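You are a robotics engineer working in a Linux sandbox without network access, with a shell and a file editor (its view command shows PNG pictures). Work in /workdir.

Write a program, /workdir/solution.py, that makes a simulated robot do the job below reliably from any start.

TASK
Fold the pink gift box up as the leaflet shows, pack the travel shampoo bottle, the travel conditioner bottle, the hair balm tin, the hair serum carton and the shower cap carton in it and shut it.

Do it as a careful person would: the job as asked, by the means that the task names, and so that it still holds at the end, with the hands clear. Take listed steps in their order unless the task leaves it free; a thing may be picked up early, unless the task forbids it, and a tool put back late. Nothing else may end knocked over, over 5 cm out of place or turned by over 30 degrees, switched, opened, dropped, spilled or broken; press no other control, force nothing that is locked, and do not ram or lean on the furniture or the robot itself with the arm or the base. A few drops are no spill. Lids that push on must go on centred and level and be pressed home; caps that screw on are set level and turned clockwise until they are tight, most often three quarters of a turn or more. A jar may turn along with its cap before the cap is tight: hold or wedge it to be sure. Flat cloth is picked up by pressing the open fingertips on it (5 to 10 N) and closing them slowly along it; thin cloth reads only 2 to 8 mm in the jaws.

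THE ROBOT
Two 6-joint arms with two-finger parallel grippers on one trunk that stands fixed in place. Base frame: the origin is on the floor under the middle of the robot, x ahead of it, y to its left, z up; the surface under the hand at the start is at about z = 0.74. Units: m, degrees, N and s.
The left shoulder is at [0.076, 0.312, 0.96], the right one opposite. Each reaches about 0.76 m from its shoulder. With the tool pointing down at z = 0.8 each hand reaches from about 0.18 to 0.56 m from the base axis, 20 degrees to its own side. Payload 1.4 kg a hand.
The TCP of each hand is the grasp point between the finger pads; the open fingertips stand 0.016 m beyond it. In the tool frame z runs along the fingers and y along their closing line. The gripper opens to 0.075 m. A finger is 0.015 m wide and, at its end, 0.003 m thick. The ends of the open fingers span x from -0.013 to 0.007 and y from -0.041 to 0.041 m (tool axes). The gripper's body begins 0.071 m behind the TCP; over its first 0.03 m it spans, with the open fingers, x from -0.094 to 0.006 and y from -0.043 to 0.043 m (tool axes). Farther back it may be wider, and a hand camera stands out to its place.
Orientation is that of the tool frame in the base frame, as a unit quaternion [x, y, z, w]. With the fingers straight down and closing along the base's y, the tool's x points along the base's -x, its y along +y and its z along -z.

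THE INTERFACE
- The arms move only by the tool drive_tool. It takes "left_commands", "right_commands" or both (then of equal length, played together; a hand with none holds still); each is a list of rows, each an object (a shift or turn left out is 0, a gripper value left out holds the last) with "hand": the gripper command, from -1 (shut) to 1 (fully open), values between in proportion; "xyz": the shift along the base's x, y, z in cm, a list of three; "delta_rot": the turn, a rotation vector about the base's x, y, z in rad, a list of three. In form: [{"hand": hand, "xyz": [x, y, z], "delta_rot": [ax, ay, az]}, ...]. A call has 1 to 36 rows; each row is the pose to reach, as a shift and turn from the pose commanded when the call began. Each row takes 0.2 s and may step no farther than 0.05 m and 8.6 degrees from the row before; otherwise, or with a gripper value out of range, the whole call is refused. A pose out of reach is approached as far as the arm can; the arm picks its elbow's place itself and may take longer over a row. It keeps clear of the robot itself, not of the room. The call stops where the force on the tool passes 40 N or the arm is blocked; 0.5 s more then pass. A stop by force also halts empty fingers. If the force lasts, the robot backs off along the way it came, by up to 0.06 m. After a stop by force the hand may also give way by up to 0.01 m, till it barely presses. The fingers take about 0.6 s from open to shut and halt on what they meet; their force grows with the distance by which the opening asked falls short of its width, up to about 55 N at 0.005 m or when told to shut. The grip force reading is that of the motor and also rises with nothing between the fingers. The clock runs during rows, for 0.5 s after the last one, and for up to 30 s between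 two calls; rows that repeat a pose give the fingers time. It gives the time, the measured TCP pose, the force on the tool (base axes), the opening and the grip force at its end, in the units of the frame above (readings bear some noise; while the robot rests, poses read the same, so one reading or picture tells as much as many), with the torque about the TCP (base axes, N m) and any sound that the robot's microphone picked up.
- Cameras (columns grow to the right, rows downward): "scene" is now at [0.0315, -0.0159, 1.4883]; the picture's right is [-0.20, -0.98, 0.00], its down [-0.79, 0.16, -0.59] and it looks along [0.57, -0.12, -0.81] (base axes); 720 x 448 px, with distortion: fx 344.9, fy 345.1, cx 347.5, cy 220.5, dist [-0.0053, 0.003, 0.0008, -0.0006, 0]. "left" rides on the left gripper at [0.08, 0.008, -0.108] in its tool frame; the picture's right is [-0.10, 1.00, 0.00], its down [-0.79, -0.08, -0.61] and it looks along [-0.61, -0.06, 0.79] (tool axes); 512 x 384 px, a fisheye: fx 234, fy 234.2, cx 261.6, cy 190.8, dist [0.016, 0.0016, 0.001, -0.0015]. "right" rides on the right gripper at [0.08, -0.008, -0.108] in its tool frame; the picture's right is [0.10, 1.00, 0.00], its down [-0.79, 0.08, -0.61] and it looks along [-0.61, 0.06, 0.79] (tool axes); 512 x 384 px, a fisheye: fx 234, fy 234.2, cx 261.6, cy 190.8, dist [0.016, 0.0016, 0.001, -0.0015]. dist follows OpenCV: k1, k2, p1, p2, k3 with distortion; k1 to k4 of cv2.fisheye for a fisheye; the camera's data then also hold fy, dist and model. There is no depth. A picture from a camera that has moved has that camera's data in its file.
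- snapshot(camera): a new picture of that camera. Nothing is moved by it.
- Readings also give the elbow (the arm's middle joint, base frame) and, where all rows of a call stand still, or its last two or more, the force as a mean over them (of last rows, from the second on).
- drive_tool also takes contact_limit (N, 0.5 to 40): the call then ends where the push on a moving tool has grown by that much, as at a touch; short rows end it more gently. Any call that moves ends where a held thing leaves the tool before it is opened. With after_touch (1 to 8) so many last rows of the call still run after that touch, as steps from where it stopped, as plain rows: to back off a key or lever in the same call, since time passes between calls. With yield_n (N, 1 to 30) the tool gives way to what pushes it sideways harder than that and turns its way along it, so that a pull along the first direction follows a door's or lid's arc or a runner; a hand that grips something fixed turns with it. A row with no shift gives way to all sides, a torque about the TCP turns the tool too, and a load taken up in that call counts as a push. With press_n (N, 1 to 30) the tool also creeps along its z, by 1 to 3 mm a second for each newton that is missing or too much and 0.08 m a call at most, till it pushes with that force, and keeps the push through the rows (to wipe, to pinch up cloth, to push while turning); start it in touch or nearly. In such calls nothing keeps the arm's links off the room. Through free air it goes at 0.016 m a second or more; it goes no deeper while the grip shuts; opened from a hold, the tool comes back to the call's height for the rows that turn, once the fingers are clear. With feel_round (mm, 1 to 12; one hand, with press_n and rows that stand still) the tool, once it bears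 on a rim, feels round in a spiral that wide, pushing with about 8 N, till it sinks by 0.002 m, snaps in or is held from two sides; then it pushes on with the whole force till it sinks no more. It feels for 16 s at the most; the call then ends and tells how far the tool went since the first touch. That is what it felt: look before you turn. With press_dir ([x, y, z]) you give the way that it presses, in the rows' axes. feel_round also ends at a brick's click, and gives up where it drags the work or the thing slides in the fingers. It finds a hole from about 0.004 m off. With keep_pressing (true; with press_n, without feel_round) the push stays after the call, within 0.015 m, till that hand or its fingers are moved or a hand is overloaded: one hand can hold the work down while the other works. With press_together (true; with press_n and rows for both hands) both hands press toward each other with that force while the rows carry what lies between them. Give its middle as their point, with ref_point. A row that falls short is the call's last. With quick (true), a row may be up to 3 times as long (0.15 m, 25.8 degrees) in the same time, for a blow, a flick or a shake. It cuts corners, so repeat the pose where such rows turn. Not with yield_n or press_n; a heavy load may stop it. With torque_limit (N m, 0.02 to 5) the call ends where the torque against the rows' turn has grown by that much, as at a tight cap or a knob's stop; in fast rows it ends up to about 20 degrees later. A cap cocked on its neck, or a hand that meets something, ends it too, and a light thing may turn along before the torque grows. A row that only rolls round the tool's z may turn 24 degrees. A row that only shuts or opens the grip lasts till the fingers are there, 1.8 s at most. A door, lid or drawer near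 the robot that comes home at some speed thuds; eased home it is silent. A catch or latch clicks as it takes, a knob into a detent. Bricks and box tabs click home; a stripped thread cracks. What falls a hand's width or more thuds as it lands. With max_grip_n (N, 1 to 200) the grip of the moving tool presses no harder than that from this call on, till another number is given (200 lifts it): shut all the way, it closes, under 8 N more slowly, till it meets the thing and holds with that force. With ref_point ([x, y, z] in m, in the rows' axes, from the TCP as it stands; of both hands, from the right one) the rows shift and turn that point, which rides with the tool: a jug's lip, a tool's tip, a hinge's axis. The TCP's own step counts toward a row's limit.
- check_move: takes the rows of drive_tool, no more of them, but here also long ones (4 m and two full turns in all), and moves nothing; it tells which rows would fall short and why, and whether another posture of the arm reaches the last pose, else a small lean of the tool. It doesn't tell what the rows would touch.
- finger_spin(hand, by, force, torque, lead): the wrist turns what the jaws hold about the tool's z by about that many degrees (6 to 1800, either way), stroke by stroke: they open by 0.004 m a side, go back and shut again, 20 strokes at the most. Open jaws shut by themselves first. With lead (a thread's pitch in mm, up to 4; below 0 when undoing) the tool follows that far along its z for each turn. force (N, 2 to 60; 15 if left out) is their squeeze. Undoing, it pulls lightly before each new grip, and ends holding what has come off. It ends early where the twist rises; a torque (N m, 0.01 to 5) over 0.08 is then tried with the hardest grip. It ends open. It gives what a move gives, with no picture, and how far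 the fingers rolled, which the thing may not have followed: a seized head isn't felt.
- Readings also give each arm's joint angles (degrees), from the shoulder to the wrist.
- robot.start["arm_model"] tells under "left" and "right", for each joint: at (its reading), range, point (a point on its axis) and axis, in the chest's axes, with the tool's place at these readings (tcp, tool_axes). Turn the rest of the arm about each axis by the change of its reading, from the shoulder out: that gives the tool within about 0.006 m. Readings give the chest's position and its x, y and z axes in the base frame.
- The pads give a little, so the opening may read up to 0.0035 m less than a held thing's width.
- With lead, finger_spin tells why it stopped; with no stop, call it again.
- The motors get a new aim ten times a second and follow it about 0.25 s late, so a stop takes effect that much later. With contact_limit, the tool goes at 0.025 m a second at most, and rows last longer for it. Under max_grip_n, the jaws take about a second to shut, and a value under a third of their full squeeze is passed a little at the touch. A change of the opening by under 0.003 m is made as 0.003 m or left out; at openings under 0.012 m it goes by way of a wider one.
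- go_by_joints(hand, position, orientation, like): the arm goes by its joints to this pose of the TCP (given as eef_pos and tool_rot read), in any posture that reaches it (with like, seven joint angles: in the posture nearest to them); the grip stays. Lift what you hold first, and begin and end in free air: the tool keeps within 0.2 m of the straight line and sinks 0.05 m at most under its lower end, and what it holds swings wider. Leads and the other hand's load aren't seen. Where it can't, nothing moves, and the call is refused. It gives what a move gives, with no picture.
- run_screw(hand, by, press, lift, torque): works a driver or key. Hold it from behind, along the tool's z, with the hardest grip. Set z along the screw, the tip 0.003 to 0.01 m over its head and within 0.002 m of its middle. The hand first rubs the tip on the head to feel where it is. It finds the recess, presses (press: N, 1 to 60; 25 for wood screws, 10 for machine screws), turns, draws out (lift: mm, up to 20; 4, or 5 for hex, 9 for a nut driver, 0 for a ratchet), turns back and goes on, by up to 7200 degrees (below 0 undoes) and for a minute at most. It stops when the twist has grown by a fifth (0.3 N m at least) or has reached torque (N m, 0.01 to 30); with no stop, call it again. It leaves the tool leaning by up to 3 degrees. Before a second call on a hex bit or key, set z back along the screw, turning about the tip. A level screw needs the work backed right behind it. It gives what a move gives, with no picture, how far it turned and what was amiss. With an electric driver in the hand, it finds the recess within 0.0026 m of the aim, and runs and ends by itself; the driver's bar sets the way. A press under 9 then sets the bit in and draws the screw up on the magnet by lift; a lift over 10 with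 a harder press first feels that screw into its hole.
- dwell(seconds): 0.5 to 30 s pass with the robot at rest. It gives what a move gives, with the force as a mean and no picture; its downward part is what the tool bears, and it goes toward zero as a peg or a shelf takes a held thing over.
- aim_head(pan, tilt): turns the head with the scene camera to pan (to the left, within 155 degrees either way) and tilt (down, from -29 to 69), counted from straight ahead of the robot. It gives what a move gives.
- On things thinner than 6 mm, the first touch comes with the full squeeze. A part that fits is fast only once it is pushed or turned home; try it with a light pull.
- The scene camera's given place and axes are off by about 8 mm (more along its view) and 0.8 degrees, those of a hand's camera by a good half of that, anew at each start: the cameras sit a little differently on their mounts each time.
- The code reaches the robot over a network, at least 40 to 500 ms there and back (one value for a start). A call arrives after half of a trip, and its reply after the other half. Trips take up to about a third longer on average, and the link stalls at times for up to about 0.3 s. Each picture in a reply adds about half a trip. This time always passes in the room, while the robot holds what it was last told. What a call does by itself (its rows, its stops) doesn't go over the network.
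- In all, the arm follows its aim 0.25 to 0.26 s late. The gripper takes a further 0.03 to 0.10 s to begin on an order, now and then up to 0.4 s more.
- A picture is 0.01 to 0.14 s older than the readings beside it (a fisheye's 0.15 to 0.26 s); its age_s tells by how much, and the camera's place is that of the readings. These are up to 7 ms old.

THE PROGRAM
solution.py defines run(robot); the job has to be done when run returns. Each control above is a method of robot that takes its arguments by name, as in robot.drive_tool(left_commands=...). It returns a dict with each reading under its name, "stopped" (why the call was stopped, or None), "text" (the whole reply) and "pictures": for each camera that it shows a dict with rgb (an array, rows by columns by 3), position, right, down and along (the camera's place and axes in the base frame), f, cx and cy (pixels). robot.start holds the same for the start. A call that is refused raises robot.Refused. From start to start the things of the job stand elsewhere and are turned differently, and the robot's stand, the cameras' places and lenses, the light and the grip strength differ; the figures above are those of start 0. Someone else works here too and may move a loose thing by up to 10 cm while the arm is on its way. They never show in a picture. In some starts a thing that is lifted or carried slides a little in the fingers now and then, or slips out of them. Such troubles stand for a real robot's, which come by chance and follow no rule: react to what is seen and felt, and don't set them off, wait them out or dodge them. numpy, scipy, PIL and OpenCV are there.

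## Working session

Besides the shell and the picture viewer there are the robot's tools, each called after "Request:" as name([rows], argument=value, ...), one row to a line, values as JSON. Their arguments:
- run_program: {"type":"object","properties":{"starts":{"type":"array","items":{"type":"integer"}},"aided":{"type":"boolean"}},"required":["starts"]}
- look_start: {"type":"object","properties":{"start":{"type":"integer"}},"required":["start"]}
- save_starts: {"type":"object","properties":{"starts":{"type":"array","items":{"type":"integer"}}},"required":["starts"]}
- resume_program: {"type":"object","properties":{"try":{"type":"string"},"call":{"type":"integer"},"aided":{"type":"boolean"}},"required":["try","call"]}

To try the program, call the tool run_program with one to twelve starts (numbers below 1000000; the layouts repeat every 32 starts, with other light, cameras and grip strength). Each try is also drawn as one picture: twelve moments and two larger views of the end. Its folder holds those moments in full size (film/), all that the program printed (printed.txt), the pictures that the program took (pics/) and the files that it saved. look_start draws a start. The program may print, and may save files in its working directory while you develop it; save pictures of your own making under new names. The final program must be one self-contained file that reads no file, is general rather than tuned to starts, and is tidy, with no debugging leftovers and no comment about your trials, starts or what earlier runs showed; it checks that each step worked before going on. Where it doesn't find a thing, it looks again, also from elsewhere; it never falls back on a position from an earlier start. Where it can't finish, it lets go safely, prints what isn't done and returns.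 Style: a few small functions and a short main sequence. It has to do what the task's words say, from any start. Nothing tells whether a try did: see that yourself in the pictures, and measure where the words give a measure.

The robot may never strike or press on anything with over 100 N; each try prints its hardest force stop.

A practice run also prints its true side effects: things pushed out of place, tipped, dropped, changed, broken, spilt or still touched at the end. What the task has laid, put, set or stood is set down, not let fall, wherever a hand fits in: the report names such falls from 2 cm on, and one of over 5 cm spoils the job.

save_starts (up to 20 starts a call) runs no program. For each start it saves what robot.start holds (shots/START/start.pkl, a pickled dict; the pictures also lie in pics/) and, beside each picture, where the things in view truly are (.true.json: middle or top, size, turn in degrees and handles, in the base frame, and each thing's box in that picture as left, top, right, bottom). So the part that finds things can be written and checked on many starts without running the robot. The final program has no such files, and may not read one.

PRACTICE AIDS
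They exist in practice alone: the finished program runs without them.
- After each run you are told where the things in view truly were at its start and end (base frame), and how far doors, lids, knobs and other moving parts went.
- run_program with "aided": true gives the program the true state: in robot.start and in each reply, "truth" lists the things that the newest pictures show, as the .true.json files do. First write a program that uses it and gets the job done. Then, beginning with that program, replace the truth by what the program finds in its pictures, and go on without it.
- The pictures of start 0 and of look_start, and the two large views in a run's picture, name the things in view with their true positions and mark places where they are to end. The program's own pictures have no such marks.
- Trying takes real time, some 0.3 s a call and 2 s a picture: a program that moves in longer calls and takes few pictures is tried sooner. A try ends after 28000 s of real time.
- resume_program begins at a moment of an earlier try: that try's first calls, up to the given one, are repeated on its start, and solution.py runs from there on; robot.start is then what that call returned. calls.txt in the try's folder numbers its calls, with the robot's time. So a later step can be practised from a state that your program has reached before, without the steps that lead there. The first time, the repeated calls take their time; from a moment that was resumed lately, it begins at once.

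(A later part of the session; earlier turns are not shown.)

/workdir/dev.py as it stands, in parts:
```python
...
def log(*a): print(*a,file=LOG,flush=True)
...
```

```bash
cd /workdir; cat > lg <<'E'
#!/bin/bash
# ./lg RUN START FROM [TO]: the log of steps FROM..TO-1, tersely
t=${4:-$(($3+1))}
awk -v a="$3" -v b="$t" '/^== [0-9]+ /{on=($2>=a && $2<b)} on' runs/$1*_start$2/log.txt | sed -E 's/[a-z_]+>//; s/ +/ /g; s/ real [0-9]+s//; s/^([0-9]+) [0-9]+s /\1 /' | grep -vE '^[0-9]+ [a-z_]+:[0-9]+ (scene|left|right) \| $'
E
chmod +x lg; ./lg 067 0 4; ./lg 067 1 4
```

```text
== 4 fold the far side call 123 robot 250s
124 travel:655 l[2 0 1]a0F[2 -1 0]o0 | 
125 travel:655 r[0 -2 2]a0F[3 1 1]o60 | 
 = locate err[10 -3 0] 
127 <>fold_far_side:1185 l[-2 3 -3]a1F[0 1 -21]o0 | 
128 lever_blank:1154 r[0 -2 2]a0F[-3 1 -6]o60 | 
129 lever_blank:1155 l[1 3 -3]a1F[2 0 -22]o0 r[-6 2 2]a1F[-8 4 -5]o61 | 
130 lever_blank:1156 l[0 3 -3]a1F[3 0 -22]o0 r[-3 2 -1]a2F[-7 1 -3]o61 | box[-34 3 65 1 43] RS42 LS6 BW12 LID5
131 lever_blank:1158 l[1 3 -3]a1F[4 -2 -22]o0 r[-67 12 -7]a14F[0 1 0]o60 | box[-10 3 5 0 2] RS2 LS0 BW0 LID0
132 lever_blank:1163 l[-1 3 -3]a1F[1 0 -20]o0 r[2 0 2]a0F[2 0 0]o60 | 
133 lever_blank:1154 r[0 -1 2]a0F[-1 0 -3]o60 | box[-10 3 3 0 1]
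134 lever_blank:1155 l[1 4 -3]a1F[3 -2 -21]o0 r[-6 3 2]a1F[-8 2 -4]o61 | 
135 lever_blank:1156 l[1 4 -3]a1F[3 0 -22]o0 r[-5 6 -2]a2F[-5 1 -3]o61 | box[-36 3 66 0 44] LS6 RS44 BW13 LID6
136 lever_blank:1158 l[1 4 -3]a1F[4 -1 -20]o0 r[-8 5 3]a1F[-5 4 -2]o61 | box[-13 1 23 -1 13] LS2 RS13 BW3 LID2
137 lever_blank:1160 l[-2 3 -3]a1F[0 0 -21]o0 r[1 1 1]a0F[3 0 0]o60 | box[-12 1 17 -1 9] RS9
138 <>fold_far_side:1188 r[1 2 3]a0F[-1 -2 0]o75 | box[-11 1 8 -1 4] RS4 BW0
139 <>fold_far_side:1189 l[1 4 -3]a1F[3 -1 -20]o0 r[-6 4 1]a2F[-7 2 -1]o75 | 
140 raise_side:1123 l[1 4 -3]a1F[3 -1 -20]o0 r[-3 5 5]a2F[-8 4 -6]o75 | box[-10 2 1 -1 0] LS25 RS-0
141 raise_side:1128 l[1 4 -3]a1F[3 0 -21]o0 r[-15 10 -1]a4F[-4 1 -4]o75 | LS7
142 raise_side:1128 l[0 4 -3]a1F[3 0 -21]o0 r[-47 6 -9]a10F[2 1 0]o67 | box[-11 1 3 -1 1]
143 withdraw:660 r[-1 -2 -3]a1F[1 -1 1]o67 | 
144 <>fold_far_side:1193 l[0 2 -2]a0F[0 0 1]o0 | RS8
145 withdraw:660 r[-1 0 -2]a0F[0 0 1]o67 | 
 = locate err[11 -2 1] LS6/7
== -> False RS8 LS7
== 4 fold the far side call 146 robot 293s
147 travel:655 l[1 0 3]a0F[1 0 -1]o0 | 
148 travel:655 r[-2 0 1]a0F[2 0 1]o60 | 
 = locate err[11 -3 1] 
150 <>fold_far_side:1185 l[-3 3 -3]a1F[1 0 -23]o0 | box[-12 4 7 -1 3] RS3
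151 lever_blank:1154 r[-1 0 2]a0F[-1 0 -4]o60 | box[-12 3 3 -1 1] RS1
152 lever_blank:1155 l[0 4 -3]a1F[4 -1 -22]o0 r[-8 5 2]a2F[-7 3 -4]o60 | 
153 lever_blank:1156 l[-1 4 -3]a1F[2 0 -23]o0 r[-10 5 -3]a3F[-5 1 -2]o60 | box[-36 4 65 -1 43] RS42 LS18 BW13 LID6
154 lever_blank:1158 l[-1 4 -3]a1F[3 -1 -19]o0 r[-11 6 2]a2F[-5 2 -1]o60 | box[-14 4 20 -1 12] LS15 RS12 BW2 LID2
155 lever_blank:1160 l[-3 4 -3]a1F[0 0 -22]o0 r[0 1 0]a0F[3 1 0]o60 | box[-13 4 15 -1 8] RS8 LS9
156 <>fold_far_side:1188 r[1 0 3]a0F[0 1 -1]o75 | box[-12 3 9 -1 5] RS4
157 <>fold_far_side:1189 l[-1 4 -3]a1F[3 -1 -22]o0 r[-8 3 0]a2F[-8 2 0]o75 | 
158 raise_side:1123 l[-1 4 -3]a1F[3 0 -21]o0 r[-7 4 4]a3F[-7 3 -10]o75 | box[-12 3 1 -1 0] LS38 RS-0 BW0
159 raise_side:1128 l[-1 4 -3]a1F[3 -1 -22]o0 r[1 5 1]a2F[-8 3 -2]o75 | LS40
160 raise_side:1128 l[-1 4 -3]a1F[4 0 -23]o0 r[3 4 3]a1F[-6 2 -1]o68 | LS53
161 raise_side:1128 l[-1 4 -3]a1F[4 -1 -21]o0 r[-8 6 6]a2F[-4 1 -1]o60 | LS83
162 raise_side:1128 l[-2 4 -3]a1F[1 0 -22]o0 r[-3 7 4]a2F[-4 0 -1]o51 | LS94
163 raise_side:1134 l[-2 4 -3]a1F[0 0 -21]o0 r[1 7 3]a1F[-4 1 -2]o51 | 
164 raise_side:1134 l[-2 4 -3]a1F[3 -1 -22]o0 r[-4 8 -2]a2F[-6 0 -2]o52 | LS128
165 raise_side:1134 l[-2 4 -3]a1F[2 -1 -23]o0 r[0 8 2]a2F[-4 0 -7]o51 | LS136 LB-3 LF-3
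166 raise_side:1134 l[-2 4 -3]a1F[2 0 -22]o0 r[-1 8 1]a2F[-6 1 -9]o52 | LB-5 LF-5
167 raise_side:1134 l[-1 4 -3]a1F[2 1 -21]o0 r[-2 8 1]a2F[-6 1 -9]o52 | LS139
168 raise_side:1138 l[-3 4 -3]a1F[-1 1 -21]o0 r[-1 0 -3]a0F[-2 -1 0]o51 | LS81 LB-1 LF-1
169 <>fold_far_side:1193 l[-2 1 -3]a1F[0 0 1]o0 | RS7
 = locate err[11 -2 0] LS86/81
== -> True RS7 LS81
== 4 fold the far side call 134 robot 294s
135 travel:655 l[1 0 2]a1F[0 0 -1]o0 | 
136 travel:655 r[0 -1 2]a0F[2 0 -1]o60 | 
 = locate err[-5 -8 1] 
138 <>fold_far_side:1185 l[-4 1 -4]a1F[0 1 -20]o0 | 
139 lever_blank:1154 r[0 -2 1]a0F[1 1 -4]o60 | 
140 lever_blank:1155 l[-1 3 -4]a1F[4 -1 -21]o0 r[-5 2 1]a1F[-8 2 -3]o60 | 
141 lever_blank:1156 l[-1 2 -3]a1F[2 -1 -21]o0 r[-3 3 -1]a1F[-6 2 -3]o60 | box[-20 9 66 0 43] RS42 LS6 BW12 LID5 RW4
142 lever_blank:1158 l[-1 3 -3]a1F[3 -1 -21]o0 r[-5 2 2]a1F[-8 3 -1]o61 | box[3 8 21 -1 12] LS2 RS12 BW2 LID2
143 lever_blank:1160 l[-3 2 -4]a1F[-1 2 -23]o0 r[3 0 0]a1F[1 0 0]o60 | box[4 8 17 -1 10] RS10
144 <>fold_far_side:1188 r[2 1 4]a1F[0 0 0]o75 | box[5 8 9 -1 5] RS5
145 <>fold_far_side:1189 l[-1 3 -4]a1F[3 -1 -21]o0 r[-5 3 1]a1F[-7 3 0]o75 | RW2
146 raise_side:1123 l[-1 3 -3]a1F[4 -1 -20]o0 r[-2 3 4]a1F[-10 4 -4]o75 | box[5 8 1 -1 0] LS26 RS-0 BW0
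147 raise_side:1128 l[-1 3 -4]a1F[4 -1 -21]o0 r[5 3 4]a1F[-8 3 -1]o75 | box[5 7 4 -1 1]
148 raise_side:1128 l[-1 3 -4]a1F[3 0 -21]o0 r[14 3 7]a3F[-9 3 -1]o68 | box[4 7 8 -1 4] LS21 RS4
149 raise_side:1128 l[-1 4 -4]a1F[5 -1 -21]o0 r[-76 7 -10]a15F[1 0 0]o60 | box[4 7 4 -1 2] RS1 LS9
150 withdraw:660 r[-1 -1 -3]a0F[1 1 2]o60 | 
151 <>fold_far_side:1193 l[-1 2 -3]a0F[0 0 0]o0 | box[4 7 2 -1 0] RS8
152 withdraw:660 r[-1 0 -2]a0F[2 1 0]o60 | 
 = locate err[-5 -8 0] LS7/9
== -> False RS8 LS9
== 4 fold the far side call 153 robot 331s
154 travel:655 l[-66 -48 27]a18F[3 -2 0]o0 | left hand out of reach, approached as far as the arm can: row 3 (row 3: the arm would meet the other arm; shor
155 travel:655 r[-3 157 102]a164F[0 -1 -1]o0 | right hand out of reach, approached as far as the arm can: row 1 (row 1: the arm would meet the other arm; sho
 = locate err[-5 -8 0] 
157 slide_blank:1009 l[-45 -47 57]a18F[1 -1 0]o0 r[-8 156 132]a164F[0 -1 0]o0 | left hand out of reach, approached as far as the arm can: row 1 (row 1: the arm would meet the other arm; shor right hand out of reach, approached as far as the arm can: row 1 (row 1: the arm would meet the other arm; sho
158 slide_blank:1012 l[-1 2 -16]a1F[2 -1 0]o0 r[-1 -2 -3]a0F[0 -1 2]o0 | left hand out of reach, approached as far as the arm can: row 3 (row 3: the arm would meet the other arm; shor
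159 view:677 scene | box[15 6 2 -4 0]
 = locate err[-5 -8 0] 
160 travel:655 l[-67 -45 41]a17F[0 1 0]o0 | box[5 8 2 0 0] left hand out of reach, approached as far as the arm can: row 1 (row 1: the arm would meet the other arm; shor
161 travel:655 r[-5 156 129]a164F[-1 0 -1]o0 | right hand out of reach, approached as far as the arm can: row 1 (row 1: the arm would meet the other arm; sho
 = locate err[-5 -8 0] 
163 slide_blank:1009 l[-45 -44 71]a17F[0 1 0]o0 r[-10 155 159]a164F[-1 -1 0]o0 | left hand out of reach, approached as far as the arm can: row 1 (row 1: the arm would meet the other arm; shor right hand out of reach, approached as far as the arm can: row 1 (row 1: the arm would meet the other arm; sho
164 slide_blank:1012 l[0 2 -15]a1F[0 0 0]o0 r[0 -2 0]a0F[1 0 2]o0 | left hand out of reach, approached as far as the arm can: row 3 (row 3: the arm would meet the other arm; shor
165 view:677 scene | box[15 6 2 -4 0]
 = locate err[-5 -8 0] 
166 travel:655 l[-65 -42 56]a17F[-2 2 0]o0 | box[5 8 2 0 0] left hand out of reach, approached as far as the arm can: row 1 (row 1: the arm would meet the other arm; shor
167 travel:655 r[-4 155 160]a164F[-1 -1 0]o0 | right hand out of reach, approached as far as the arm can: row 1 (row 1: the arm would meet the other arm; sho
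 = locate err[-5 -8 0] 
169 slide_blank:1009 l[-43 -41 86]a17F[0 0 0]o0 r[-10 154 190]a164F[-1 -1 0]o0 | left hand out of reach, approached as far as the arm can: row 1 (row 1: the arm would meet the other arm; shor right hand out of reach, approached as far as the arm can: row 1 (row 1: the arm would meet the other arm; sho
170 slide_blank:1012 l[2 1 -1]a1F[0 1 0]o0 r[20 9 0]a5F[-3 -1 -1]o0 | 
171 view:677 scene | box[15 6 2 -4 0]
 = locate err[-5 -8 0] 
172 travel:655 l[-56 -38 84]a14F[1 0 0]o0 | box[5 8 2 0 0] left hand out of reach, approached as far as the arm can: row 1 (row 1: the arm would meet the other arm; shor
173 travel:655 r[17 165 190]a163F[0 0 0]o0 | right hand out of reach, approached as far as the arm can: row 1 (row 1: the arm would meet the other arm; sho
 = locate err[-5 -8 0] 
175 slide_blank:1009 l[-34 -37 113]a14F[1 0 -2]o0 r[11 164 219]a163F[-1 1 0]o0 | left hand out of reach, approached as far as the arm can: row 1 (row 1: the arm would meet the other arm; shor right hand out of reach, approached as far as the arm can: row 1 (row 1: the arm would meet the other arm; sho
176 slide_blank:1012 l[0 1 -5]a0F[1 0 0]o0 r[30 12 2]a8F[-1 -1 0]o0 | 
177 view:677 scene | box[15 6 2 -4 0]
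 = locate err[-5 -8 0] 
178 travel:655 l[2 1 1]a1F[-1 1 -1]o0 | box[5 8 2 0 0]
179 travel:655 r[0 0 1]a0F[0 -1 -1]o0 | 
 = locate err[-5 -7 0] 
181 slide_blank:1009 l[15 1 0]a3F[-6 -1 -8]o0 r[-6 -1 1]a1F[3 0 -9]o0 | 
182 slide_blank:1012 l[-1 1 -5]a1F[-2 2 2]o0 r[-2 -1 -1]a0F[0 0 2]o0 | 
183 view:677 scene | box[14 6 2 -4 0]
 = locate err[-5 -7 0] 
== -> False RS8 LS9
== 4 fold the far side call 183 robot 372s
184 travel:655 l[3 -1 2]a1F[-1 -1 0]o0 | box[5 7 2 0 0]
185 travel:655 r[0 -1 1]a0F[0 0 0]o0 | 
 = locate err[-5 -7 0] 
187 slide_blank:1009 l[13 -1 0]a2F[-5 0 -8]o0 r[-7 -1 1]a0F[4 1 -11]o0 | 
188 slide_blank:1012 l[0 4 -6]a1F[1 0 1]o0 r[-3 -1 -3]a0F[0 -2 1]o0 | 
189 view:677 scene | box[14 6 2 -4 0]
 = locate err[-5 -7 0] 
190 travel:655 l[2 -1 1]a1F[0 1 0]o0 | box[5 7 2 0 0]
191 travel:655 r[-1 -1 1]a0F[0 1 0]o0 | 
 = locate err[-5 -8 0] 
193 slide_blank:1009 l[13 -1 -1]a2F[-5 0 -8]o0 r[-7 -1 1]a1F[4 0 -10]o0 | 
194 slide_blank:1012 l[-2 3 -8]a1F[-1 0 1]o0 r[-2 -2 -2]a0F[-1 -1 1]o0 | 
195 view:677 scene | box[14 6 2 -4 0]
 = locate err[-5 -8 0] 
196 travel:655 l[3 -1 1]a1F[0 0 -1]o0 | box[5 8 2 0 0]
197 travel:655 r[1 -1 1]a1F[-1 -1 1]o0 | 
 = locate err[-5 -7 0] 
199 slide_blank:1009 l[14 0 0]a2F[-5 0 -8]o0 r[-7 -2 1]a1F[3 0 -9]o0 | 
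200 slide_blank:1012 l[0 1 -6]a0F[0 1 1]o0 r[-3 0 -2]a1F[0 0 1]o0 | 
201 view:677 scene | box[14 6 2 -4 0]
 = locate err[-5 -8 0] 
202 travel:655 l[2 -1 1]a1F[0 -1 0]o0 | box[5 8 2 0 0]
203 travel:655 r[-1 0 1]a0F[0 0 -1]o0 | 
 = locate err[-5 -7 0] 
205 slide_blank:1009 l[14 -1 0]a2F[-5 0 -8]o0 r[-7 -1 1]a1F[4 0 -9]o0 | 
206 slide_blank:1012 l[-1 4 -5]a1F[-2 0 1]o0 r[-3 0 -2]a0F[-1 1 1]o0 | 
207 view:677 scene | box[13 6 2 -4 0]
 = locate err[-4 -7 0] 
208 travel:655 l[3 1 1]a1F[2 -1 0]o0 | box[4 7 2 0 0]
209 travel:655 r[-1 0 1]a1F[0 0 0]o0 | 
 = locate err[-4 -7 0] 
211 slide_blank:1009 l[14 0 0]a2F[-5 0 -8]o0 r[-8 -1 1]a1F[3 1 -9]o0 | 
212 slide_blank:1012 l[-3 1 -6]a1F[0 1 2]o0 r[-2 -1 -1]a0F[-1 -1 1]o0 | 
213 view:677 scene | box[13 6 2 -4 0]
 = locate err[-4 -7 0] 
== -> False RS8 LS9
== end robot 418s from 16:53:30
```

```bash
cd /workdir; cat > lg <<'E'
#!/bin/bash
# ./lg RUN START FROM [TO]: the log of steps FROM..TO-1, tersely
t=${4:-$(($3+1))}
awk -v a="$3" -v b="$t" '/^== [0-9]+ /{on=($2>=a && $2<b)} on' runs/$1*_start$2/log.txt | sed -E 's/([a-z_]+|<[a-z]*>)>//; s/ +/ /g; s/ real [0-9]+s//; s/^([0-9]+) [0-9]+s /\1 /; s/(left|right) hand out of reach, approached as far as the arm can: row [0-9]+ \(row [0-9]+: (the arm would )?(.{14}).{0,25}/\1:\3 /g; s/^([0-9]+) ([a-z_]{6})[a-z_]*:/\1 \2/; s/a[0-3]F/F/g; s/ \| ?$//' | grep -vE '^[0-9]+ [a-z_:0-9]+ (scene|left|right)$|^[0-9]+ (travel|withdr)[0-9]+ [lr]\[-?[0-4] -?[0-4] -?[0-4]\]F[^|]*$'
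E
./lg 067 3 4 | sed -E 's/l\[[^o]*o0 //' ; ./lg 067 4 4 | sed -E 's/l\[[^o]*o0 //' | grep -v slide
```

```text
== 4 fold the far side call 112 robot 286s
 = locate err[-5 -4 0] 
116 fold_f1185 | STOP stopped in row 7 (left hand): the force on the tool passed its limit at 40 N (th
117 lever_1154 r[-2 -2 1]F[1 0 -6]o60
118 lever_1155 r[-3 3 0]F[-8 4 -3]o60
119 lever_1156 r[-3 3 1]F[-7 3 -4]o60 | box[-20 5 67 1 44] RS43 LS6 BW11 LID5 RW4
120 lever_1158 r[-3 2 0]F[-6 4 -2]o60 | box[4 4 20 0 12] RS11 LS2 BW2 LID2
121 lever_1160 r[1 -1 0]F[3 2 0]o60 | box[4 4 17 0 10]
122 fold_f1188 r[0 0 3]F[-1 0 0]o74 | box[5 4 9 0 5] RS5
123 fold_f1189 r[-3 4 2]F[-8 2 0]o75
124 raise_1123 r[-1 5 4]F[-9 2 -5]o74 | box[5 3 1 -1 0] LS28 RS-0 BW0 RW1
125 raise_1128 r[6 6 4]F[-10 3 0]o75 | box[5 3 3 -1 1]
126 raise_1128 r[15 5 7]F[-9 3 0]o68 | box[4 3 8 -1 4] RS4
127 raise_1128 r[33 4 16]a7F[0 0 0]o60 | box[0 2 2 -3 0] LS13 STOP stopped in row 2 (right hand): the arm was blocked (hand on something outside); 
128 raise_1128 r[-79 11 -7]a17F[-1 1 0]o51 | box[1 0 6 -2 3]
129 withdr660 r[-13 1 -33]F[-1 -1 0]o51 | right:meet the other 
130 fold_f1193 | left:meet the other 
131 withdr660 r[0 0 -60]F[1 -1 1]o51 | right:meet the other 
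 = locate err[-5 -3 0] LS36/13
== -> False RS3 LS13
== 4 fold the far side call 132 robot 332s
133 travel655 | box[10 4 7 -3 3]
 = locate err[-6 -4 1] 
136 fold_f1185 | box[3 8 7 -1 3] STOP stopped in row 7 (left hand): the force on the tool passed its limit at 43 N (th
137 fold_f1188 r[-1 1 2]F[1 1 -1]o75
138 fold_f1189 r[-10 4 1]F[-9 2 -1]o75 | LS18
139 raise_1123 r[-8 4 2]F[-8 2 -7]o74 | box[3 8 1 -1 0] LS42 RS-0
140 raise_1128 r[-1 5 1]F[-9 2 1]o75 | LS45
141 raise_1128 r[-2 4 2]F[-5 3 -2]o68 | LS62
142 raise_1128 r[-11 5 4]F[-2 1 -3]o60 | LS89
143 raise_1128 r[0 5 2]F[-3 1 -2]o51 | LS92
144 raise_1134 r[4 5 3]F[-4 0 -3]o51
145 raise_1134 r[-5 6 -3]F[-4 1 -3]o51 | LS131
146 raise_1134 r[0 6 2]F[-4 0 -8]o51 | LS137 LB-4 LF-3
147 raise_1134 r[-2 6 1]F[-5 1 -8]o51 | LB-5
148 raise_1134 r[-2 6 1]F[-5 2 -8]o51 | LS139 LF-7
149 raise_1138 r[-2 -1 -3]F[-1 1 0]o51 | LS82 LB-1 LF-1
150 fold_f1193 | box[7 1 1 0 0] RS7
 = locate err[-4 -4 0] LS86/82
== -> True RS7 LS82
== 4 fold the far side call 139 robot 281s
 = locate err[7 3 1] 
143 fold_f1185 l[-3 1 -2]F[0 0 -23]o0
144 lever_1154 r[0 -3 1]F[1 1 -4]o60
145 lever_1155 r[-5 2 2]F[-9 2 -3]o60
146 lever_1156 r[-3 2 0]F[-5 3 -3]o60 | box[-32 -2 66 0 43] RS42 LS6 BW12 LID5
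147 lever_1158 r[-5 2 1]F[-5 3 -1]o60 | box[-9 -3 20 -1 11] RS11 LS2 BW2 LID2
148 lever_1160 r[3 0 -1]F[0 0 1]o60 | box[-9 -3 17 -1 10]
149 fold_f1188 r[1 1 3]F[1 0 -1]o75 | box[-8 -3 9 -1 5] RS5
150 fold_f1189 r[-5 3 0]F[-9 3 0]o75
151 raise_1123 r[-2 3 4]F[-8 3 -6]o75 | box[-8 -3 1 -1 0] LS26 RS-0 BW0
152 raise_1128 r[6 3 3]F[-8 2 0]o75 | box[-8 -3 3 -1 1]
153 raise_1128 r[15 3 6]F[-8 4 -3]o68 | box[-8 -3 9 -1 4] LS23 RS4
154 raise_1128 r[36 1 15]a8F[0 0 0]o60 | box[-11 -3 2 -2 0] LS9 STOP stopped in row 2 (right hand): the arm was blocked (hand on something outside); 
155 raise_1128 r[-64 10 -6]a13F[-1 0 0]o51 | box[-11 -3 7 -2 3] left:meet the other  of reach, approached as far as the arm can: row 8 (row 8: the arm would meet the other arm; sho
156 raise_1134 r[-60 9 -10]a14F[0 0 0]o51 | left:meet the other 
157 raise_1134 r[-51 7 -8]a13F[-1 0 1]o51 | left:meet the other 
158 raise_1134 r[-25 1 -6]a6F[-1 0 2]o51 | box[-10 -5 2 -2 0] RS6 STOP stopped in row 7 (left hand): the force on the tool passed its limit at 44 N (th
159 raise_1134 r[-22 -2 -8]a5F[0 0 0]o51 | box[-4 -12 5 -2 2] RS2 left:meet the other 
160 raise_1134 r[-21 -2 -9]a5F[-1 -1 0]o51 | left:meet the other 
161 raise_1138 r[-64 -2 -59]a4F[1 0 1]o51 | left:meet the other 
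162 fold_f1193 | left:meet the other 
 = locate err[6 4 0] LS38/9
== -> False RS2 LS9
== 4 fold the far side call 163 robot 321s
164 travel655 | box[32 -10 5 -12 2] left:meet the other 
165 travel655 r[20 156 -17]a166F[0 0 0]o51 | right:meet the other 
 = locate err[4 5 0] 
167 travel655 | box[-4 -5 1 0 0] RS9
 = locate err[7 5 0] 
172 view:677 scene | box[11 -5 2 -6 0]
 = locate err[7 4 0] 
173 travel655 | box[-7 -4 2 0 0]
174 travel655 r[5 2 3]F[0 -1 -1]o0
 = locate err[8 4 0] 
178 view:677 scene | box[6 -5 2 -5 0]
 = locate err[8 4 0] 
179 travel655 | box[-8 -4 2 0 0]
 = locate err[8 4 0] 
184 view:677 scene | box[4 -5 2 -4 0]
 = locate err[8 4 0] 
185 travel655 | box[-8 -4 2 0 0]
 = locate err[8 4 0] 
190 view:677 scene | box[3 -5 2 -4 0]
 = locate err[8 4 0] 
== -> False RS9 LS9
== 4 fold the far side call 190 robot 364s
191 travel655 | box[-8 -4 2 0 0]
 = locate err[8 4 0] 
196 view:677 scene | box[3 -5 2 -4 0]
 = locate err[8 4 0] 
197 travel655 | box[-8 -4 2 0 0]
 = locate err[8 4 0] 
202 view:677 scene | box[3 -5 2 -4 0]
 = locate err[8 4 0] 
203 travel655 | box[-8 -4 2 0 0]
 = locate err[8 4 0] 
208 view:677 scene | box[2 -5 2 -4 0]
 = locate err[8 4 0] 
209 travel655 | box[-8 -4 2 0 0]
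 = locate err[8 3 0] 
212 fold_f1185 | box[-8 -3 6 0 3] RS3
213 fold_f1188 r[4 -2 3]F[-2 0 1]o75
214 fold_f1189 r[-7 2 3]F[-5 3 -1]o75 | box[-8 -3 9 0 5] LS11
215 raise_1123 r[-5 3 4]F[-8 4 -5]o75 | box[-8 -3 1 0 0] RS-0 LS38
216 raise_1128 r[2 3 3]F[-8 2 -2]o75 | box[-8 -3 3 0 1]
217 raise_1128 r[1 3 4]F[-6 3 -2]o68 | LS58
218 raise_1128 r[-11 6 7]F[-3 2 -1]o60 | LS89
219 raise_1128 r[-2 6 5]F[-4 0 0]o51 | LS96
220 raise_1134 r[2 6 4]F[-3 1 -3]o51
221 raise_1134 r[-8 6 -1]F[-4 2 -2]o52 | LS135
222 raise_1134 r[-2 5 5]F[-4 0 -7]o51 | box[-8 -3 1 0 0] LS138 LB-5 LF-5
223 raise_1134 r[-3 5 4]F[-4 1 -8]o52 | LS140 LB-9 LF-8
224 raise_1134 r[-5 5 3]F[-6 0 -9]o52 | LB-12 LF-12
225 raise_1138 r[2 0 -1]F[0 0 1]o51 | LS83 LB-1 LF-1
226 fold_f1193 | RS7
 = locate err[7 4 0] LS88/83
== -> True RS7 LS83
```

```bash
cd /workdir; ./lg 067 3 5 | head -34;  ./lg 067 0 5 | head -16; for s in 0 3 4; do ./lg 067 $s 8 10 | head -22| sed -E 's/r\[[^o]*o3//'; done
```

```text
== 5 fold the near side call 151 robot 372s
152 travel655 r[1 -1 2]F[-2 0 0]o45 | box[4 4 1 0 0]
 = locate err[-4 -4 0] 
154 take:1059 r[-1 -2 1]F[0 0 -3]o45
155 set_gr628 r[-3 0 1]F[0 0 -4]o2 | box[0 5 1 0 0] LS90
156 take:1061 r[-4 -2 -3]F[-1 0 -16]o2
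 = locate err[-4 -4 0] 
158 carry:1070 r[-4 -1 -1]F[0 1 0]o2 | box[2 3 2 0 0]
159 carry:1072 r[-4 -3 -3]F[0 2 -17]o2 | box[6 1 1 -1 0]
 = locate err[-4 -4 1] 
161 fold_n1204 l[4 -8 -1]F[-2 2 -7]o75 | box[4 4 1 -1 0]
162 fold_n1206 l[3 -5 0]F[9 -2 -7]o75 r[-7 -3 -5]F[-6 2 -18]o2
163 raise_1123 l[0 -5 1]F[9 -4 -6]o74 r[-7 -3 -5]F[-4 1 -19]o2 | RS28
164 raise_1128 l[-6 -5 -2]F[11 -5 -3]o75 r[-7 -3 -5]F[-5 2 -19]o2 | RS30
165 raise_1128 l[-15 -5 -10]a4F[11 -5 -1]o68 r[-6 -3 -5]F[-4 3 -18]o2 | box[6 5 1 -2 0]
166 raise_1128 l[-20 -2 -7]a4F[8 0 -2]o61 r[-6 -3 -5]F[-5 4 -18]o2 | box[7 6 1 -2 0] RS36
167 raise_1128 l[-28 0 -5]a7F[13 -2 -6]o52 r[-4 -3 -5]F[-5 2 -19]o2 | box[10 6 1 -3 0] RS42
168 raise_1134 l[-32 0 -6]a7F[16 -6 -7]o52 r[-3 -4 -5]F[-6 2 -19]o2 | RS44
169 withdr660 l[1 -7 -15]F[-3 2 0]o51 | RS19
 = locate err[-4 -4 0] RS20/19
== -> False RS19 LS90
== 5 fold the near side call 170 robot 404s
171 fold_n1204 l[5 -8 -1]F[1 -2 -8]o75 | box[4 4 1 0 0]
172 fold_n1206 l[5 -6 -1]F[10 -3 -5]o75 r[-4 -3 -5]F[-4 4 -19]o2
173 raise_1123 l[5 -7 0]F[9 -5 -5]o75 r[-4 -3 -5]F[-3 2 -19]o2 | RS44
174 raise_1128 l[0 -7 -1]F[8 -1 -3]o75 r[-4 -4 -5]F[-6 2 -19]o2 | RS49
175 raise_1128 l[1 -7 1]F[8 -1 -4]o68 r[-4 -4 -5]F[-3 2 -19]o2 | RS65
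176 raise_1128 l[12 -11 -1]F[3 2 -3]o60 r[-3 -4 -5]F[-4 1 -19]o2 | RS94
177 raise_1128 l[1 -11 -3]F[2 2 -3]o52 r[-3 -4 -5]F[-4 1 -18]o2 | RS100
178 raise_1134 l[-1 -11 1]F[6 -2 -4]o52 r[-2 -4 -4]F[-1 1 -19]o2 | RS102
179 raise_1134 l[4 -11 -3]F[6 -2 -6]o52 r[-3 -4 -5]F[-4 1 -18]o2 | RS135
180 raise_1134 l[-2 -11 1]F[6 -2 -9]o52 r[-3 -4 -5]F[-3 1 -19]o2 | RF-4 RB-4
181 raise_1134 l[-1 -11 0]F[6 -2 -11]o52 r[-3 -4 -5]F[-4 2 -18]o2 | RS139 RF-8 RB-8
182 raise_1134 l[0 -11 -1]F[5 -2 -14]o52 r[-3 -4 -5]F[-4 2 -19]o2 | RS141 RF-13 RB-13
== 5 fold the near side call 170 robot 332s
 = locate err[11 -2 0] 
173 take:1059 r[-1 0 2]F[1 1 -4]o45
174 set_gr628 r[-1 1 2]F[0 0 -4]o2 | LS90
175 take:1061 r[-3 -2 0]F[1 1 -18]o2
 = locate err[11 -2 1] 
177 fold_n1204 l[1 0 0]F[1 -2 -2]o75
178 fold_n1206 l[2 -3 -1]F[8 -3 -1]o75 r[-8 -1 -2]F[-4 2 -20]o2
179 raise_1123 l[1 -3 2]F[8 -2 -3]o75 r[-8 -1 -2]F[-3 1 -18]o2 | RS31
180 raise_1128 l[-2 0 5]F[9 -3 -1]o75 r[-8 -1 -2]F[-4 1 -20]o2 | box[-10 3 3 -1 1] RS39
181 raise_1128 l[-5 0 4]F[8 -3 -3]o68 r[-8 -1 -2]F[-4 1 -21]o2 | box[-9 3 1 -1 0] RS52
182 raise_1128 l[17 -6 9]a4F[3 0 -1]o60 r[-7 -1 -2]F[-3 1 -21]o2 | RS97
183 raise_1128 l[7 -6 6]F[2 0 -3]o51 r[-6 -1 -2]F[-2 1 -20]o2 | RS104
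184 raise_1134 l[2 -6 4]F[6 -3 -2]o51 r[-7 -1 -2]F[-1 1 -22]o2
185 raise_1134 l[7 -6 2]F[3 -2 -2]o51 r[-7 -1 -2]F[-3 0 -19]o2 | RS129
186 raise_1134 l[2 -6 7]F[3 -2 -6]o51 r[-6 -1 -2]F[-1 1 -21]o2 | RS137 RF-4 RB-4
== 8 fold the front wall call 219 robot 410s
220 fold_f1268 l[0 0 1]F[1 0 -1]o0 r[4 1 2]F[-1 -1 -4]o2 | box[-10 2 15 0 7] BW2
221 fold_f1270 l[1 -5 4]F[0 -1 -1]o0 | box[-9 0 14 -1 6]
222 fold_f1271 l[1 -8 5]F[0 -1 2]o0 r[1 -1 2]F[2 6 -22]o2 | box[-10 -1 3 -1 1] IW5 WT6 FW12 BW0
223 fold_f1272 l[0 -3 1]F[2 -3 0]o0 | box[-10 -1 1 -1 0] IW8 WT9 FW53
224 fold_f1276 l[-1 -4 0]F[0 -2 0]o0 | IW6 WT7 FW79
225 fold_f1276 l[-1 4 2]F[2 -3 -3]o40 | IW10 WT13 FW91 RF96
226 fold_f1276 l[0 4 4]F[1 -2 -6]o60 | WT39 IW13 RF103 LF96
227 fold_f1276 l[0 2 4]F[2 -1 -7]o60 | WT69 LF99 LS85
228 fold_f1276 l[0 -1 12]F[1 -3 -10]o44 | WT88 IW16 RF96 LS90
229 fold_f1276 l[1 -10 1]F[1 0 -4]o34 | IW42 WT96 LF92 RF92
230 fold_f1276 l[1 -7 -7]F[0 -2 -4]o28 | IW60 FW89 LF90 RF90
231 fold_f1277 l[2 -7 -4]F[-2 0 0]o9 | IW109 WT71
232 fold_f1279 l[2 -3 -7]F[-3 3 2]o8
233 set_gr628 l[-3 1 -4]F[1 0 0]o30 | IW105 WT74
234 fold_f1281 l[-3 1 -3]F[1 -1 1]o30
== -> True RS89 LS88 RF90 LF90 FW90 WT74 IW104
== 9 lock the front wall call 234 robot 430s
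 = locate err[10 -1 0] 
236 lock_f1290 l[0 -1 1]F[-2 1 -6]o0 | box[-10 1 1 0 0] WT81 IW98 heard: click, click
237 lock_f1291 l[0 -1 -1]F[1 -1 -16]o0
238 lock_f1292 l[-1 1 -2]F[2 -2 0]o40
== 8 fold the front wall call 210 robot 491s
211 fold_f1268 l[5 -3 -10]F[2 0 -2]o0 r[3 0 2]F[0 -1 -4]o2 | box[4 4 14 0 6] BW2
212 fold_f1270 l[8 -7 -8]F[1 -3 0]o0 | box[5 -2 13 -1 6]
213 fold_f1271 l[8 -11 -7]F[3 -3 0]o0 r[0 -3 1]F[-1 6 -19]o2 | box[5 -3 2 -1 0] IW4 WT5 FW10 BW0
214 fold_f1272 l[7 -5 -8]F[0 -3 -3]o0 | IW9 WT10 FW50
215 fold_f1276 l[5 -8 -10]F[0 -3 1]o0 | IW4 WT6 FW80
216 fold_f1276 l[5 3 -7]F[0 -5 -6]o40 | IW9 WT13 FW91 RF100
217 fold_f1276 l[4 1 -7]F[1 -4 -7]o60 | WT54 IW12 RF110
218 fold_f1276 l[4 4 4]F[2 -6 -11]o60 | WT61 IW16
219 fold_f1276 l[4 0 15]F[0 -7 -16]o44 | WT72 IW18 RF102 LS86
220 fold_f1276 l[4 -9 22]F[2 -5 -16]o34 | WT83 LS89
221 fold_f1276 l[5 -12 25]F[3 -6 -17]o27 | IW20
222 fold_f1277 l[6 -13 27]F[1 -5 -11]o10 | WT94 IW65 LF91 RF90
223 fold_f1279 l[6 -11 23]F[-1 -1 -10]o10
224 set_gr628 l[9 -16 12]a4F[-1 0 -3]o30 | WT86 IW50 FW87
225 fold_f1281 l[3 -6 -11]F[4 -3 0]o30 | IW39 WT63 FW68 LF87 LS84
== -> True RS90 LS84 RF90 LF87 FW68 WT63 IW39
== 9 lock the front wall call 225 robot 519s
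 = locate err[-4 -4 1] 
227 lock_f1290 l[6 -6 -1]F[0 0 -8]o0 | box[4 4 1 -1 0] IW46 WT71 FW61 LF97 RF94 LS90
228 lock_f1291 l[7 -7 -4]F[-1 -1 -18]o0
229 lock_f1292 l[5 -6 -11]F[-4 2 0]o40 | IW34 WT52 FW52 LF99 RF91 LS82
== 8 fold the front wall call 276 robot 502s
277 fold_f1268 l[4 1 -1]F[0 0 -1]o0 r[2 -2 2]F[0 -1 -2]o2 | box[-8 -5 15 0 6] BW2 LID4
278 fold_f1270 l[4 -4 1]F[0 -1 0]o0
279 fold_f1271 l[3 -8 0]F[-2 -1 1]o0 r[0 -5 1]F[-1 5 -18]o2 | box[-8 -8 3 0 1] IW5 WT6 FW11 BW0 LID-0
280 fold_f1272 l[2 -4 -3]F[2 -3 0]o0 | box[-8 -8 1 0 0] IW8 WT9 FW54
281 fold_f1276 l[2 -5 -2]F[2 -2 0]o0 | IW5 WT6 FW80
282 fold_f1276 l[2 4 1]F[2 -5 -3]o40 | IW11 WT14 FW91 RF98
283 fold_f1276 l[3 1 -1]F[2 -2 -6]o60 | WT49 IW13 RF103
284 fold_f1276 l[3 2 3]F[3 -2 -8]o60 | WT72 LF99 RF101 LS86
285 fold_f1276 l[3 -6 3]F[0 0 -6]o44 | WT98 IW18 LF95 RF94 LS92
286 fold_f1276 l[4 -10 -3]F[2 -1 -7]o32 | IW45 LF93
287 fold_f1276 l[4 -8 -7]F[0 -3 -6]o27 | IW58
288 fold_f1277 l[4 -7 -3]F[1 -2 0]o8 | IW109 WT71 LF90 RF90 LS88
289 fold_f1279 l[5 -4 -7]F[-3 2 1]o8
290 set_gr628 l[5 -8 -3]F[0 1 0]o31 | IW87 FW88 WT69
291 fold_f1281 l[-1 -1 -10]F[1 -1 0]o30 | IW58 WT54 FW58 LS84
== -> True RS91 LS84 RF90 LF88 FW58 WT54 IW58
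== 9 lock the front wall call 291 robot 523s
 = locate err[7 3 1] 
293 lock_f1290 l[2 10 -1]F[-1 -1 -10]o0 | box[-7 -3 1 -1 0] IW64 WT59 FW48 LS90
294 lock_f1291 l[1 11 -3]F[-1 -1 -18]o0
295 lock_f1292 l[1 0 -30]F[-1 1 1]o40 | IW58 WT53 FW51 LF95 LS83
```

```bash
cd /workdir; cat mock_more.py; sed -n 1,200p mock.py
```

```text
#!/usr/bin/env python3
"""kinematic dry run: ./mock.py START [-s FIRST] [-l LAST] [-e SEED(s): random arm errors]"""
import argparse,traceback,glob,json,pickle,sys
SRC=''.join(open(f).read() for f in sorted(glob.glob('/workdir/src/[a-z]_*.py')))
exec(compile(SRC,'solution.py','exec'))
from scipy.spatial import cKDTree
np.set_printoptions(precision=1,suppress=True,linewidth=200)
def shape(side,tip,R,g):
    q=inverse(side,tip,R); _,_,P,_=forward(side,q); t=lambda x,y,h:tip+R@[x,y,-h]
    caps=[(P[1],P[2],.045,'upper'),(P[2],P[3],.062,'fore'),(P[3],P[4],.068,'wrist'),(P[4],t(-.044,0,.125),.035,'motor'),
      (t(-.075,-.035,.1),t(-.075,.035,.1),.02,'body'),(t(-.014,-.035,.1),t(-.014,.035,.1),.02,'body'),(t(-.044,-.035,.1),t(-.044,.035,.1),.02,'body'),(t(-.02,0,.14),t(.08,0,.13),.012,'stalk'),(t(.08,0,.124),t(.09,0,.135),.022,'cam')]
    for s in(1,-1): caps+=[(t(0,s*(g/2+.003),.003),t(-.006,s*(g/2+.01),.08),.006,'finger'),(t(0,s*(g/2+.003),.003),t(-.075,s*(g/2+.01),.08),.006,'finger')]
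    return np.concatenate([np.linspace(a,b,9) for a,b,r,n in caps]),np.repeat([c[2] for c in caps],9),np.repeat([c[3] for c in caps],9),q
def armgap(a,b):
    D=norm(a[0][:,None]-b[0],axis=2)-a[1][:,None]-b[1]; i,j=np.unravel_index(D.argmin(),D.shape); return D.min(),a[2][i]+'/'+b[2][j]
def platform(k): return np.min((np.hypot(np.maximum(k[0][:,0]-.19,0),np.maximum(k[0][:,2]-.89,0))-np.where(k[2]=='wrist',.04,k[1]))[27:])
def margin(q):
    m=np.minimum(q-LIMITS[:,0]-(0,0,6,0,0,0),LIMITS[:,1]-q); return m.min(),m.argmin()
_tree={}
def boxtree(folds):
    key=tuple(sorted((k,round(v)) for k,v in folds.items()))
    if key not in _tree:
        P=[np.concatenate([p.mean(0)+t*(p-p.mean(0)) for t in np.linspace(.03,1,int(np.ptp(p,axis=0).max()/.008)+2)]) for p,_ in box_shape(WORLD,folds)]
        _tree[key]=cKDTree(np.concatenate(P)-TABLE*Z),np.concatenate([[n]*len(p) for n,p in zip(PANELS,P)])
    return _tree[key]
def handpts(g):
    P=[];N=[]
    for s in(1,-1):
        for h in np.arange(.03,.086,.005):
            for x in(-.0063-.867*h,-.003-.43*h,.006): P+=[(x,s*g/2,h),(x,s*(g/2+np.interp(h,[0,.02,.04,.07],[.003,.0066,.0137,.025])),h)]; N+=['blade']*2
    for x in np.linspace(-.094,.006,11):
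        for y in np.linspace(-.055,.055,11): P.append((x,y,.087)); N.append('body')
    for x in(.06,.08,.1):
        for y in(-.02,0,.02): P.append((x,y,.11+(x-.06)*.4)); N.append('cam')
    return V(*P)*(1,1,-1),np.array(N)
def boxgap(p,R,g,folds):
    P,N=handpts(g); P=p+P@R.T; t,M=boxtree(folds); d,j=t.query(P); out=[]
    for k in('blade','body','cam'):
        m=N==k; i=d[m].argmin(); out.append(min((d[m][i],k+'/'+M[j[m][i]]),(P[m,2].min(),k+'/table')))
    return out
def truth(s):
    T={}
    for c in ['scene','right','left']:
        for t in json.load(open(f'/workdir/shots/{s}/pics/000_{c}.true.json'))['things']: T[t['name']]=t
    return T
def where():
    f=[x for x in traceback.extract_stack() if x.filename=='solution.py' and x.name not in('run','call','play','move','rows','travel','<module>','<lambda>','<listcomp>','<dictcomp>')]
    return '>'.join(x.name for x in f[-2:])+f':{f[-1].lineno}' if f else ''
class Mock:
    class Refused(Exception): pass
    def __init__(s,start):
        d=pickle.load(open(f'/workdir/shots/{start}/start.pkl','rb')); s.start={k:v for k,v in d.items() if k!='pictures'}; T=truth(start); b=T['pink gift box']
        s.box=V(*b['centre'][:2],b['yaw']%360-180); s.items={n:V(*T[n]['centre'][:2],T[n]['yaw']) for n in ITEMS if n in T}
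        s.told={h:(V(*d[h+'_eef_pos']),Rotation.from_quat(d[h+'_tool_rot']).as_matrix()) for h in SIDE}; s.g={h:.075 for h in SIDE}; s.t=0; s.n=0; s.bad={}; s.pics=0
    def note(s,kind,value,text=''):
        k=(where(),kind)
        if k not in s.bad or value<s.bad[k][0]: s.bad[k]=value,text
    def reply(s):
        r=dict(time=s.t,stopped=None,text=''); s.n+=1
        for h,arm in s.rig.arms.items():
            tip,R=arm.command(*arm.aim[:2],np.zeros(6)); r.update({h+'_eef_pos':tip-R@TIP,h+'_tool_rot':Rotation.from_matrix(R).as_quat(),h+'_opening':s.g[h],h+'_contact_force':-arm.aim[2][:3]})
        return r
    def check(s,hs):
        S={h:shape(SIDE[h],p+R@TIP,R,s.g[h]) for h,(p,R) in s.told.items()}; g,n=armgap(*S.values()); s.note('gap',g*1000,n)
        for h in hs: s.note('platform '+h[0],platform(S[h])*1000)
    def drive_tool(s,**k):
        t0=dict(s.told); hs=[h for h in SIDE if h+'_commands' in k]; last=t0
        for i in range(len(k[hs[0]+'_commands'])):
            last=dict(s.told)
            for h in hs:
                r=k[h+'_commands'][i]; s.told[h]=t0[h][0]+V(*r['xyz'])/100,Rotation.from_rotvec(r['delta_rot']).as_matrix()@t0[h][1]
                assert norm(s.told[h][0]-last[h][0])<.05 and norm(rotvec(s.told[h][1]@last[h][1].T))<8.6,where()
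                if 'hand' in r: s.g[h]=(r['hand']+1)*.0375
            s.check(hs); s.t+=.2
        s.t+=.9; return s.reply()
    def go_by_joints(s,hand,position,orientation,**k): s.told[hand]=V(*position),Rotation.from_quat(orientation).as_matrix(); s.t+=1.5; return s.reply()
    def aim_head(s,**k): s.t+=1.5; return s.reply()
    def dwell(s,seconds): s.t+=seconds; return s.reply()
_command=Arm.command; _rows=Rig.rows
def rows(rig,aims,step,swing):
    a={h:rig.arms[h].aim for h in aims}; out=_rows(rig,aims,step,swing); o,Q=placed(rig.box)
    for h,arm in rig.arms.items():
        for t in np.linspace(0,1,len(out)+1)[1:] if h in aims else ():
            p,R,w=arm.between(a[h],aims[h],t); m,j=margin(joints_for(arm.side,p,R,arm.errors,w)); M.note('joint '+h[0],m,f'q{j}')
            for d,n in boxgap(Q.T@(p-o),Q.T@R,M.g[h],rig.folds): M.note(n.split('/')[0]+' '+h[0],d*1000,n.split('/')[1])
    return out
Rig.rows=rows
def _view(rig,camera='scene'): M.t+=.5; M.pics+=1
Rig.view=_view
def survey(rig):
    for h in SIDE: rig.park(h)
    if not np.any(rig.box): rig.box=M.box.copy()
    rig.view(); rig.scene=NONE,None
def recentre(rig): pass
def measure_box(view,pose,folds,names):
    for p in (FLAT_PLACE,LID_PLACE,PACKING_PLACE):
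        if pose is p: pose=pose+M.off
    return pose,{}
def pinches(rig,wall): return True
def lag(rig,hand): return NONE+(0,.006*(hand=='right'),0)
Rig.lag=lag; Rig.opening=lambda rig,h:max(M.g[h],.003)
_lock=lock_front_wall
STEPS[9]=STEPS[9][0],lambda rig:_lock(rig) or True
def look_for(rig,names): rig.park('left'); rig.view(); return dict(M.items),np.ones(TABLE_TOP.shape[:2],np.uint8)
def sight(rig,hand,play):
    rig.view(); rig.arms[hand].errors=M.errors[hand]; return True
def find_items(view,*a,**k): return dict(M.items)
def holds(rig,name): return True
def free_spot(name,bare): return V(*[(.305,.19),(.37,.19),(.43,.19),(.5,.19),(.305,.31),(.4,.33),(.5,.31)][M.k%7],-90)
_put=put
def put(rig,name,frame,*a,**k): M.items[name]=V(*frame); M.k+=1; return _put(rig,name,frame,*a,**k)
_pull=slide_item
def slide_item(rig,name,*a): M.items[name]=_pull(rig,name,*a); return M.items[name]
exec(open('/workdir/mock_more.py').read())
LIM={'gap':45,'platform':15,'joint':8,'blade':3,'body':15,'cam':20}
def go(start,first=0,last=None,seed=None,times=False):
    global M
    M=Mock(start); M.k=0; rng=np.random.default_rng(seed); M.errors={h:LIKELY+(DOUBT*rng.normal(size=22) if seed is not None else 0) for h in SIDE}
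    rig=M.rig=Rig(M); M.off=rng.uniform(-1,1,3)*(.008,.008,3)*(seed is not None)
    for i,(n,f) in enumerate(STEPS[:last]):
        if i==first: M.bad={}
        t=M.t; ok=f(rig)
        if not ok: print('FAILED',start,n)
        if times: print(i,f'{M.t-t:.0f}s',end='; ')
    return M.bad
if __name__=='__main__':
    p=argparse.ArgumentParser(); p.add_argument('starts'); p.add_argument('-s',type=int,default=0); p.add_argument('-l',type=int); p.add_argument('-e',action='store_true'); p.add_argument('-k',type=float,default=1); a=p.parse_args()
    worst={}; starts=eval(f'np.r_[{a.starts}]')
    for s in starts:
        for k,v in go(s,a.s,a.l,s if a.e else None,s==starts[0]).items():
            if v[0]<LIM[k[1].split()[0]]*a.k: worst.setdefault(k,[]).append((*v,s))
        if s==starts[0]: print(f'total {M.t:.0f}s calls {M.n} pics {M.pics}')
    for k,v in worst.items(): m=min(v); print(*k,f'{m[0]:.0f}',m[1],f'(start {m[2]}, {len(v)}x)' if len(starts)>1 else '')
```

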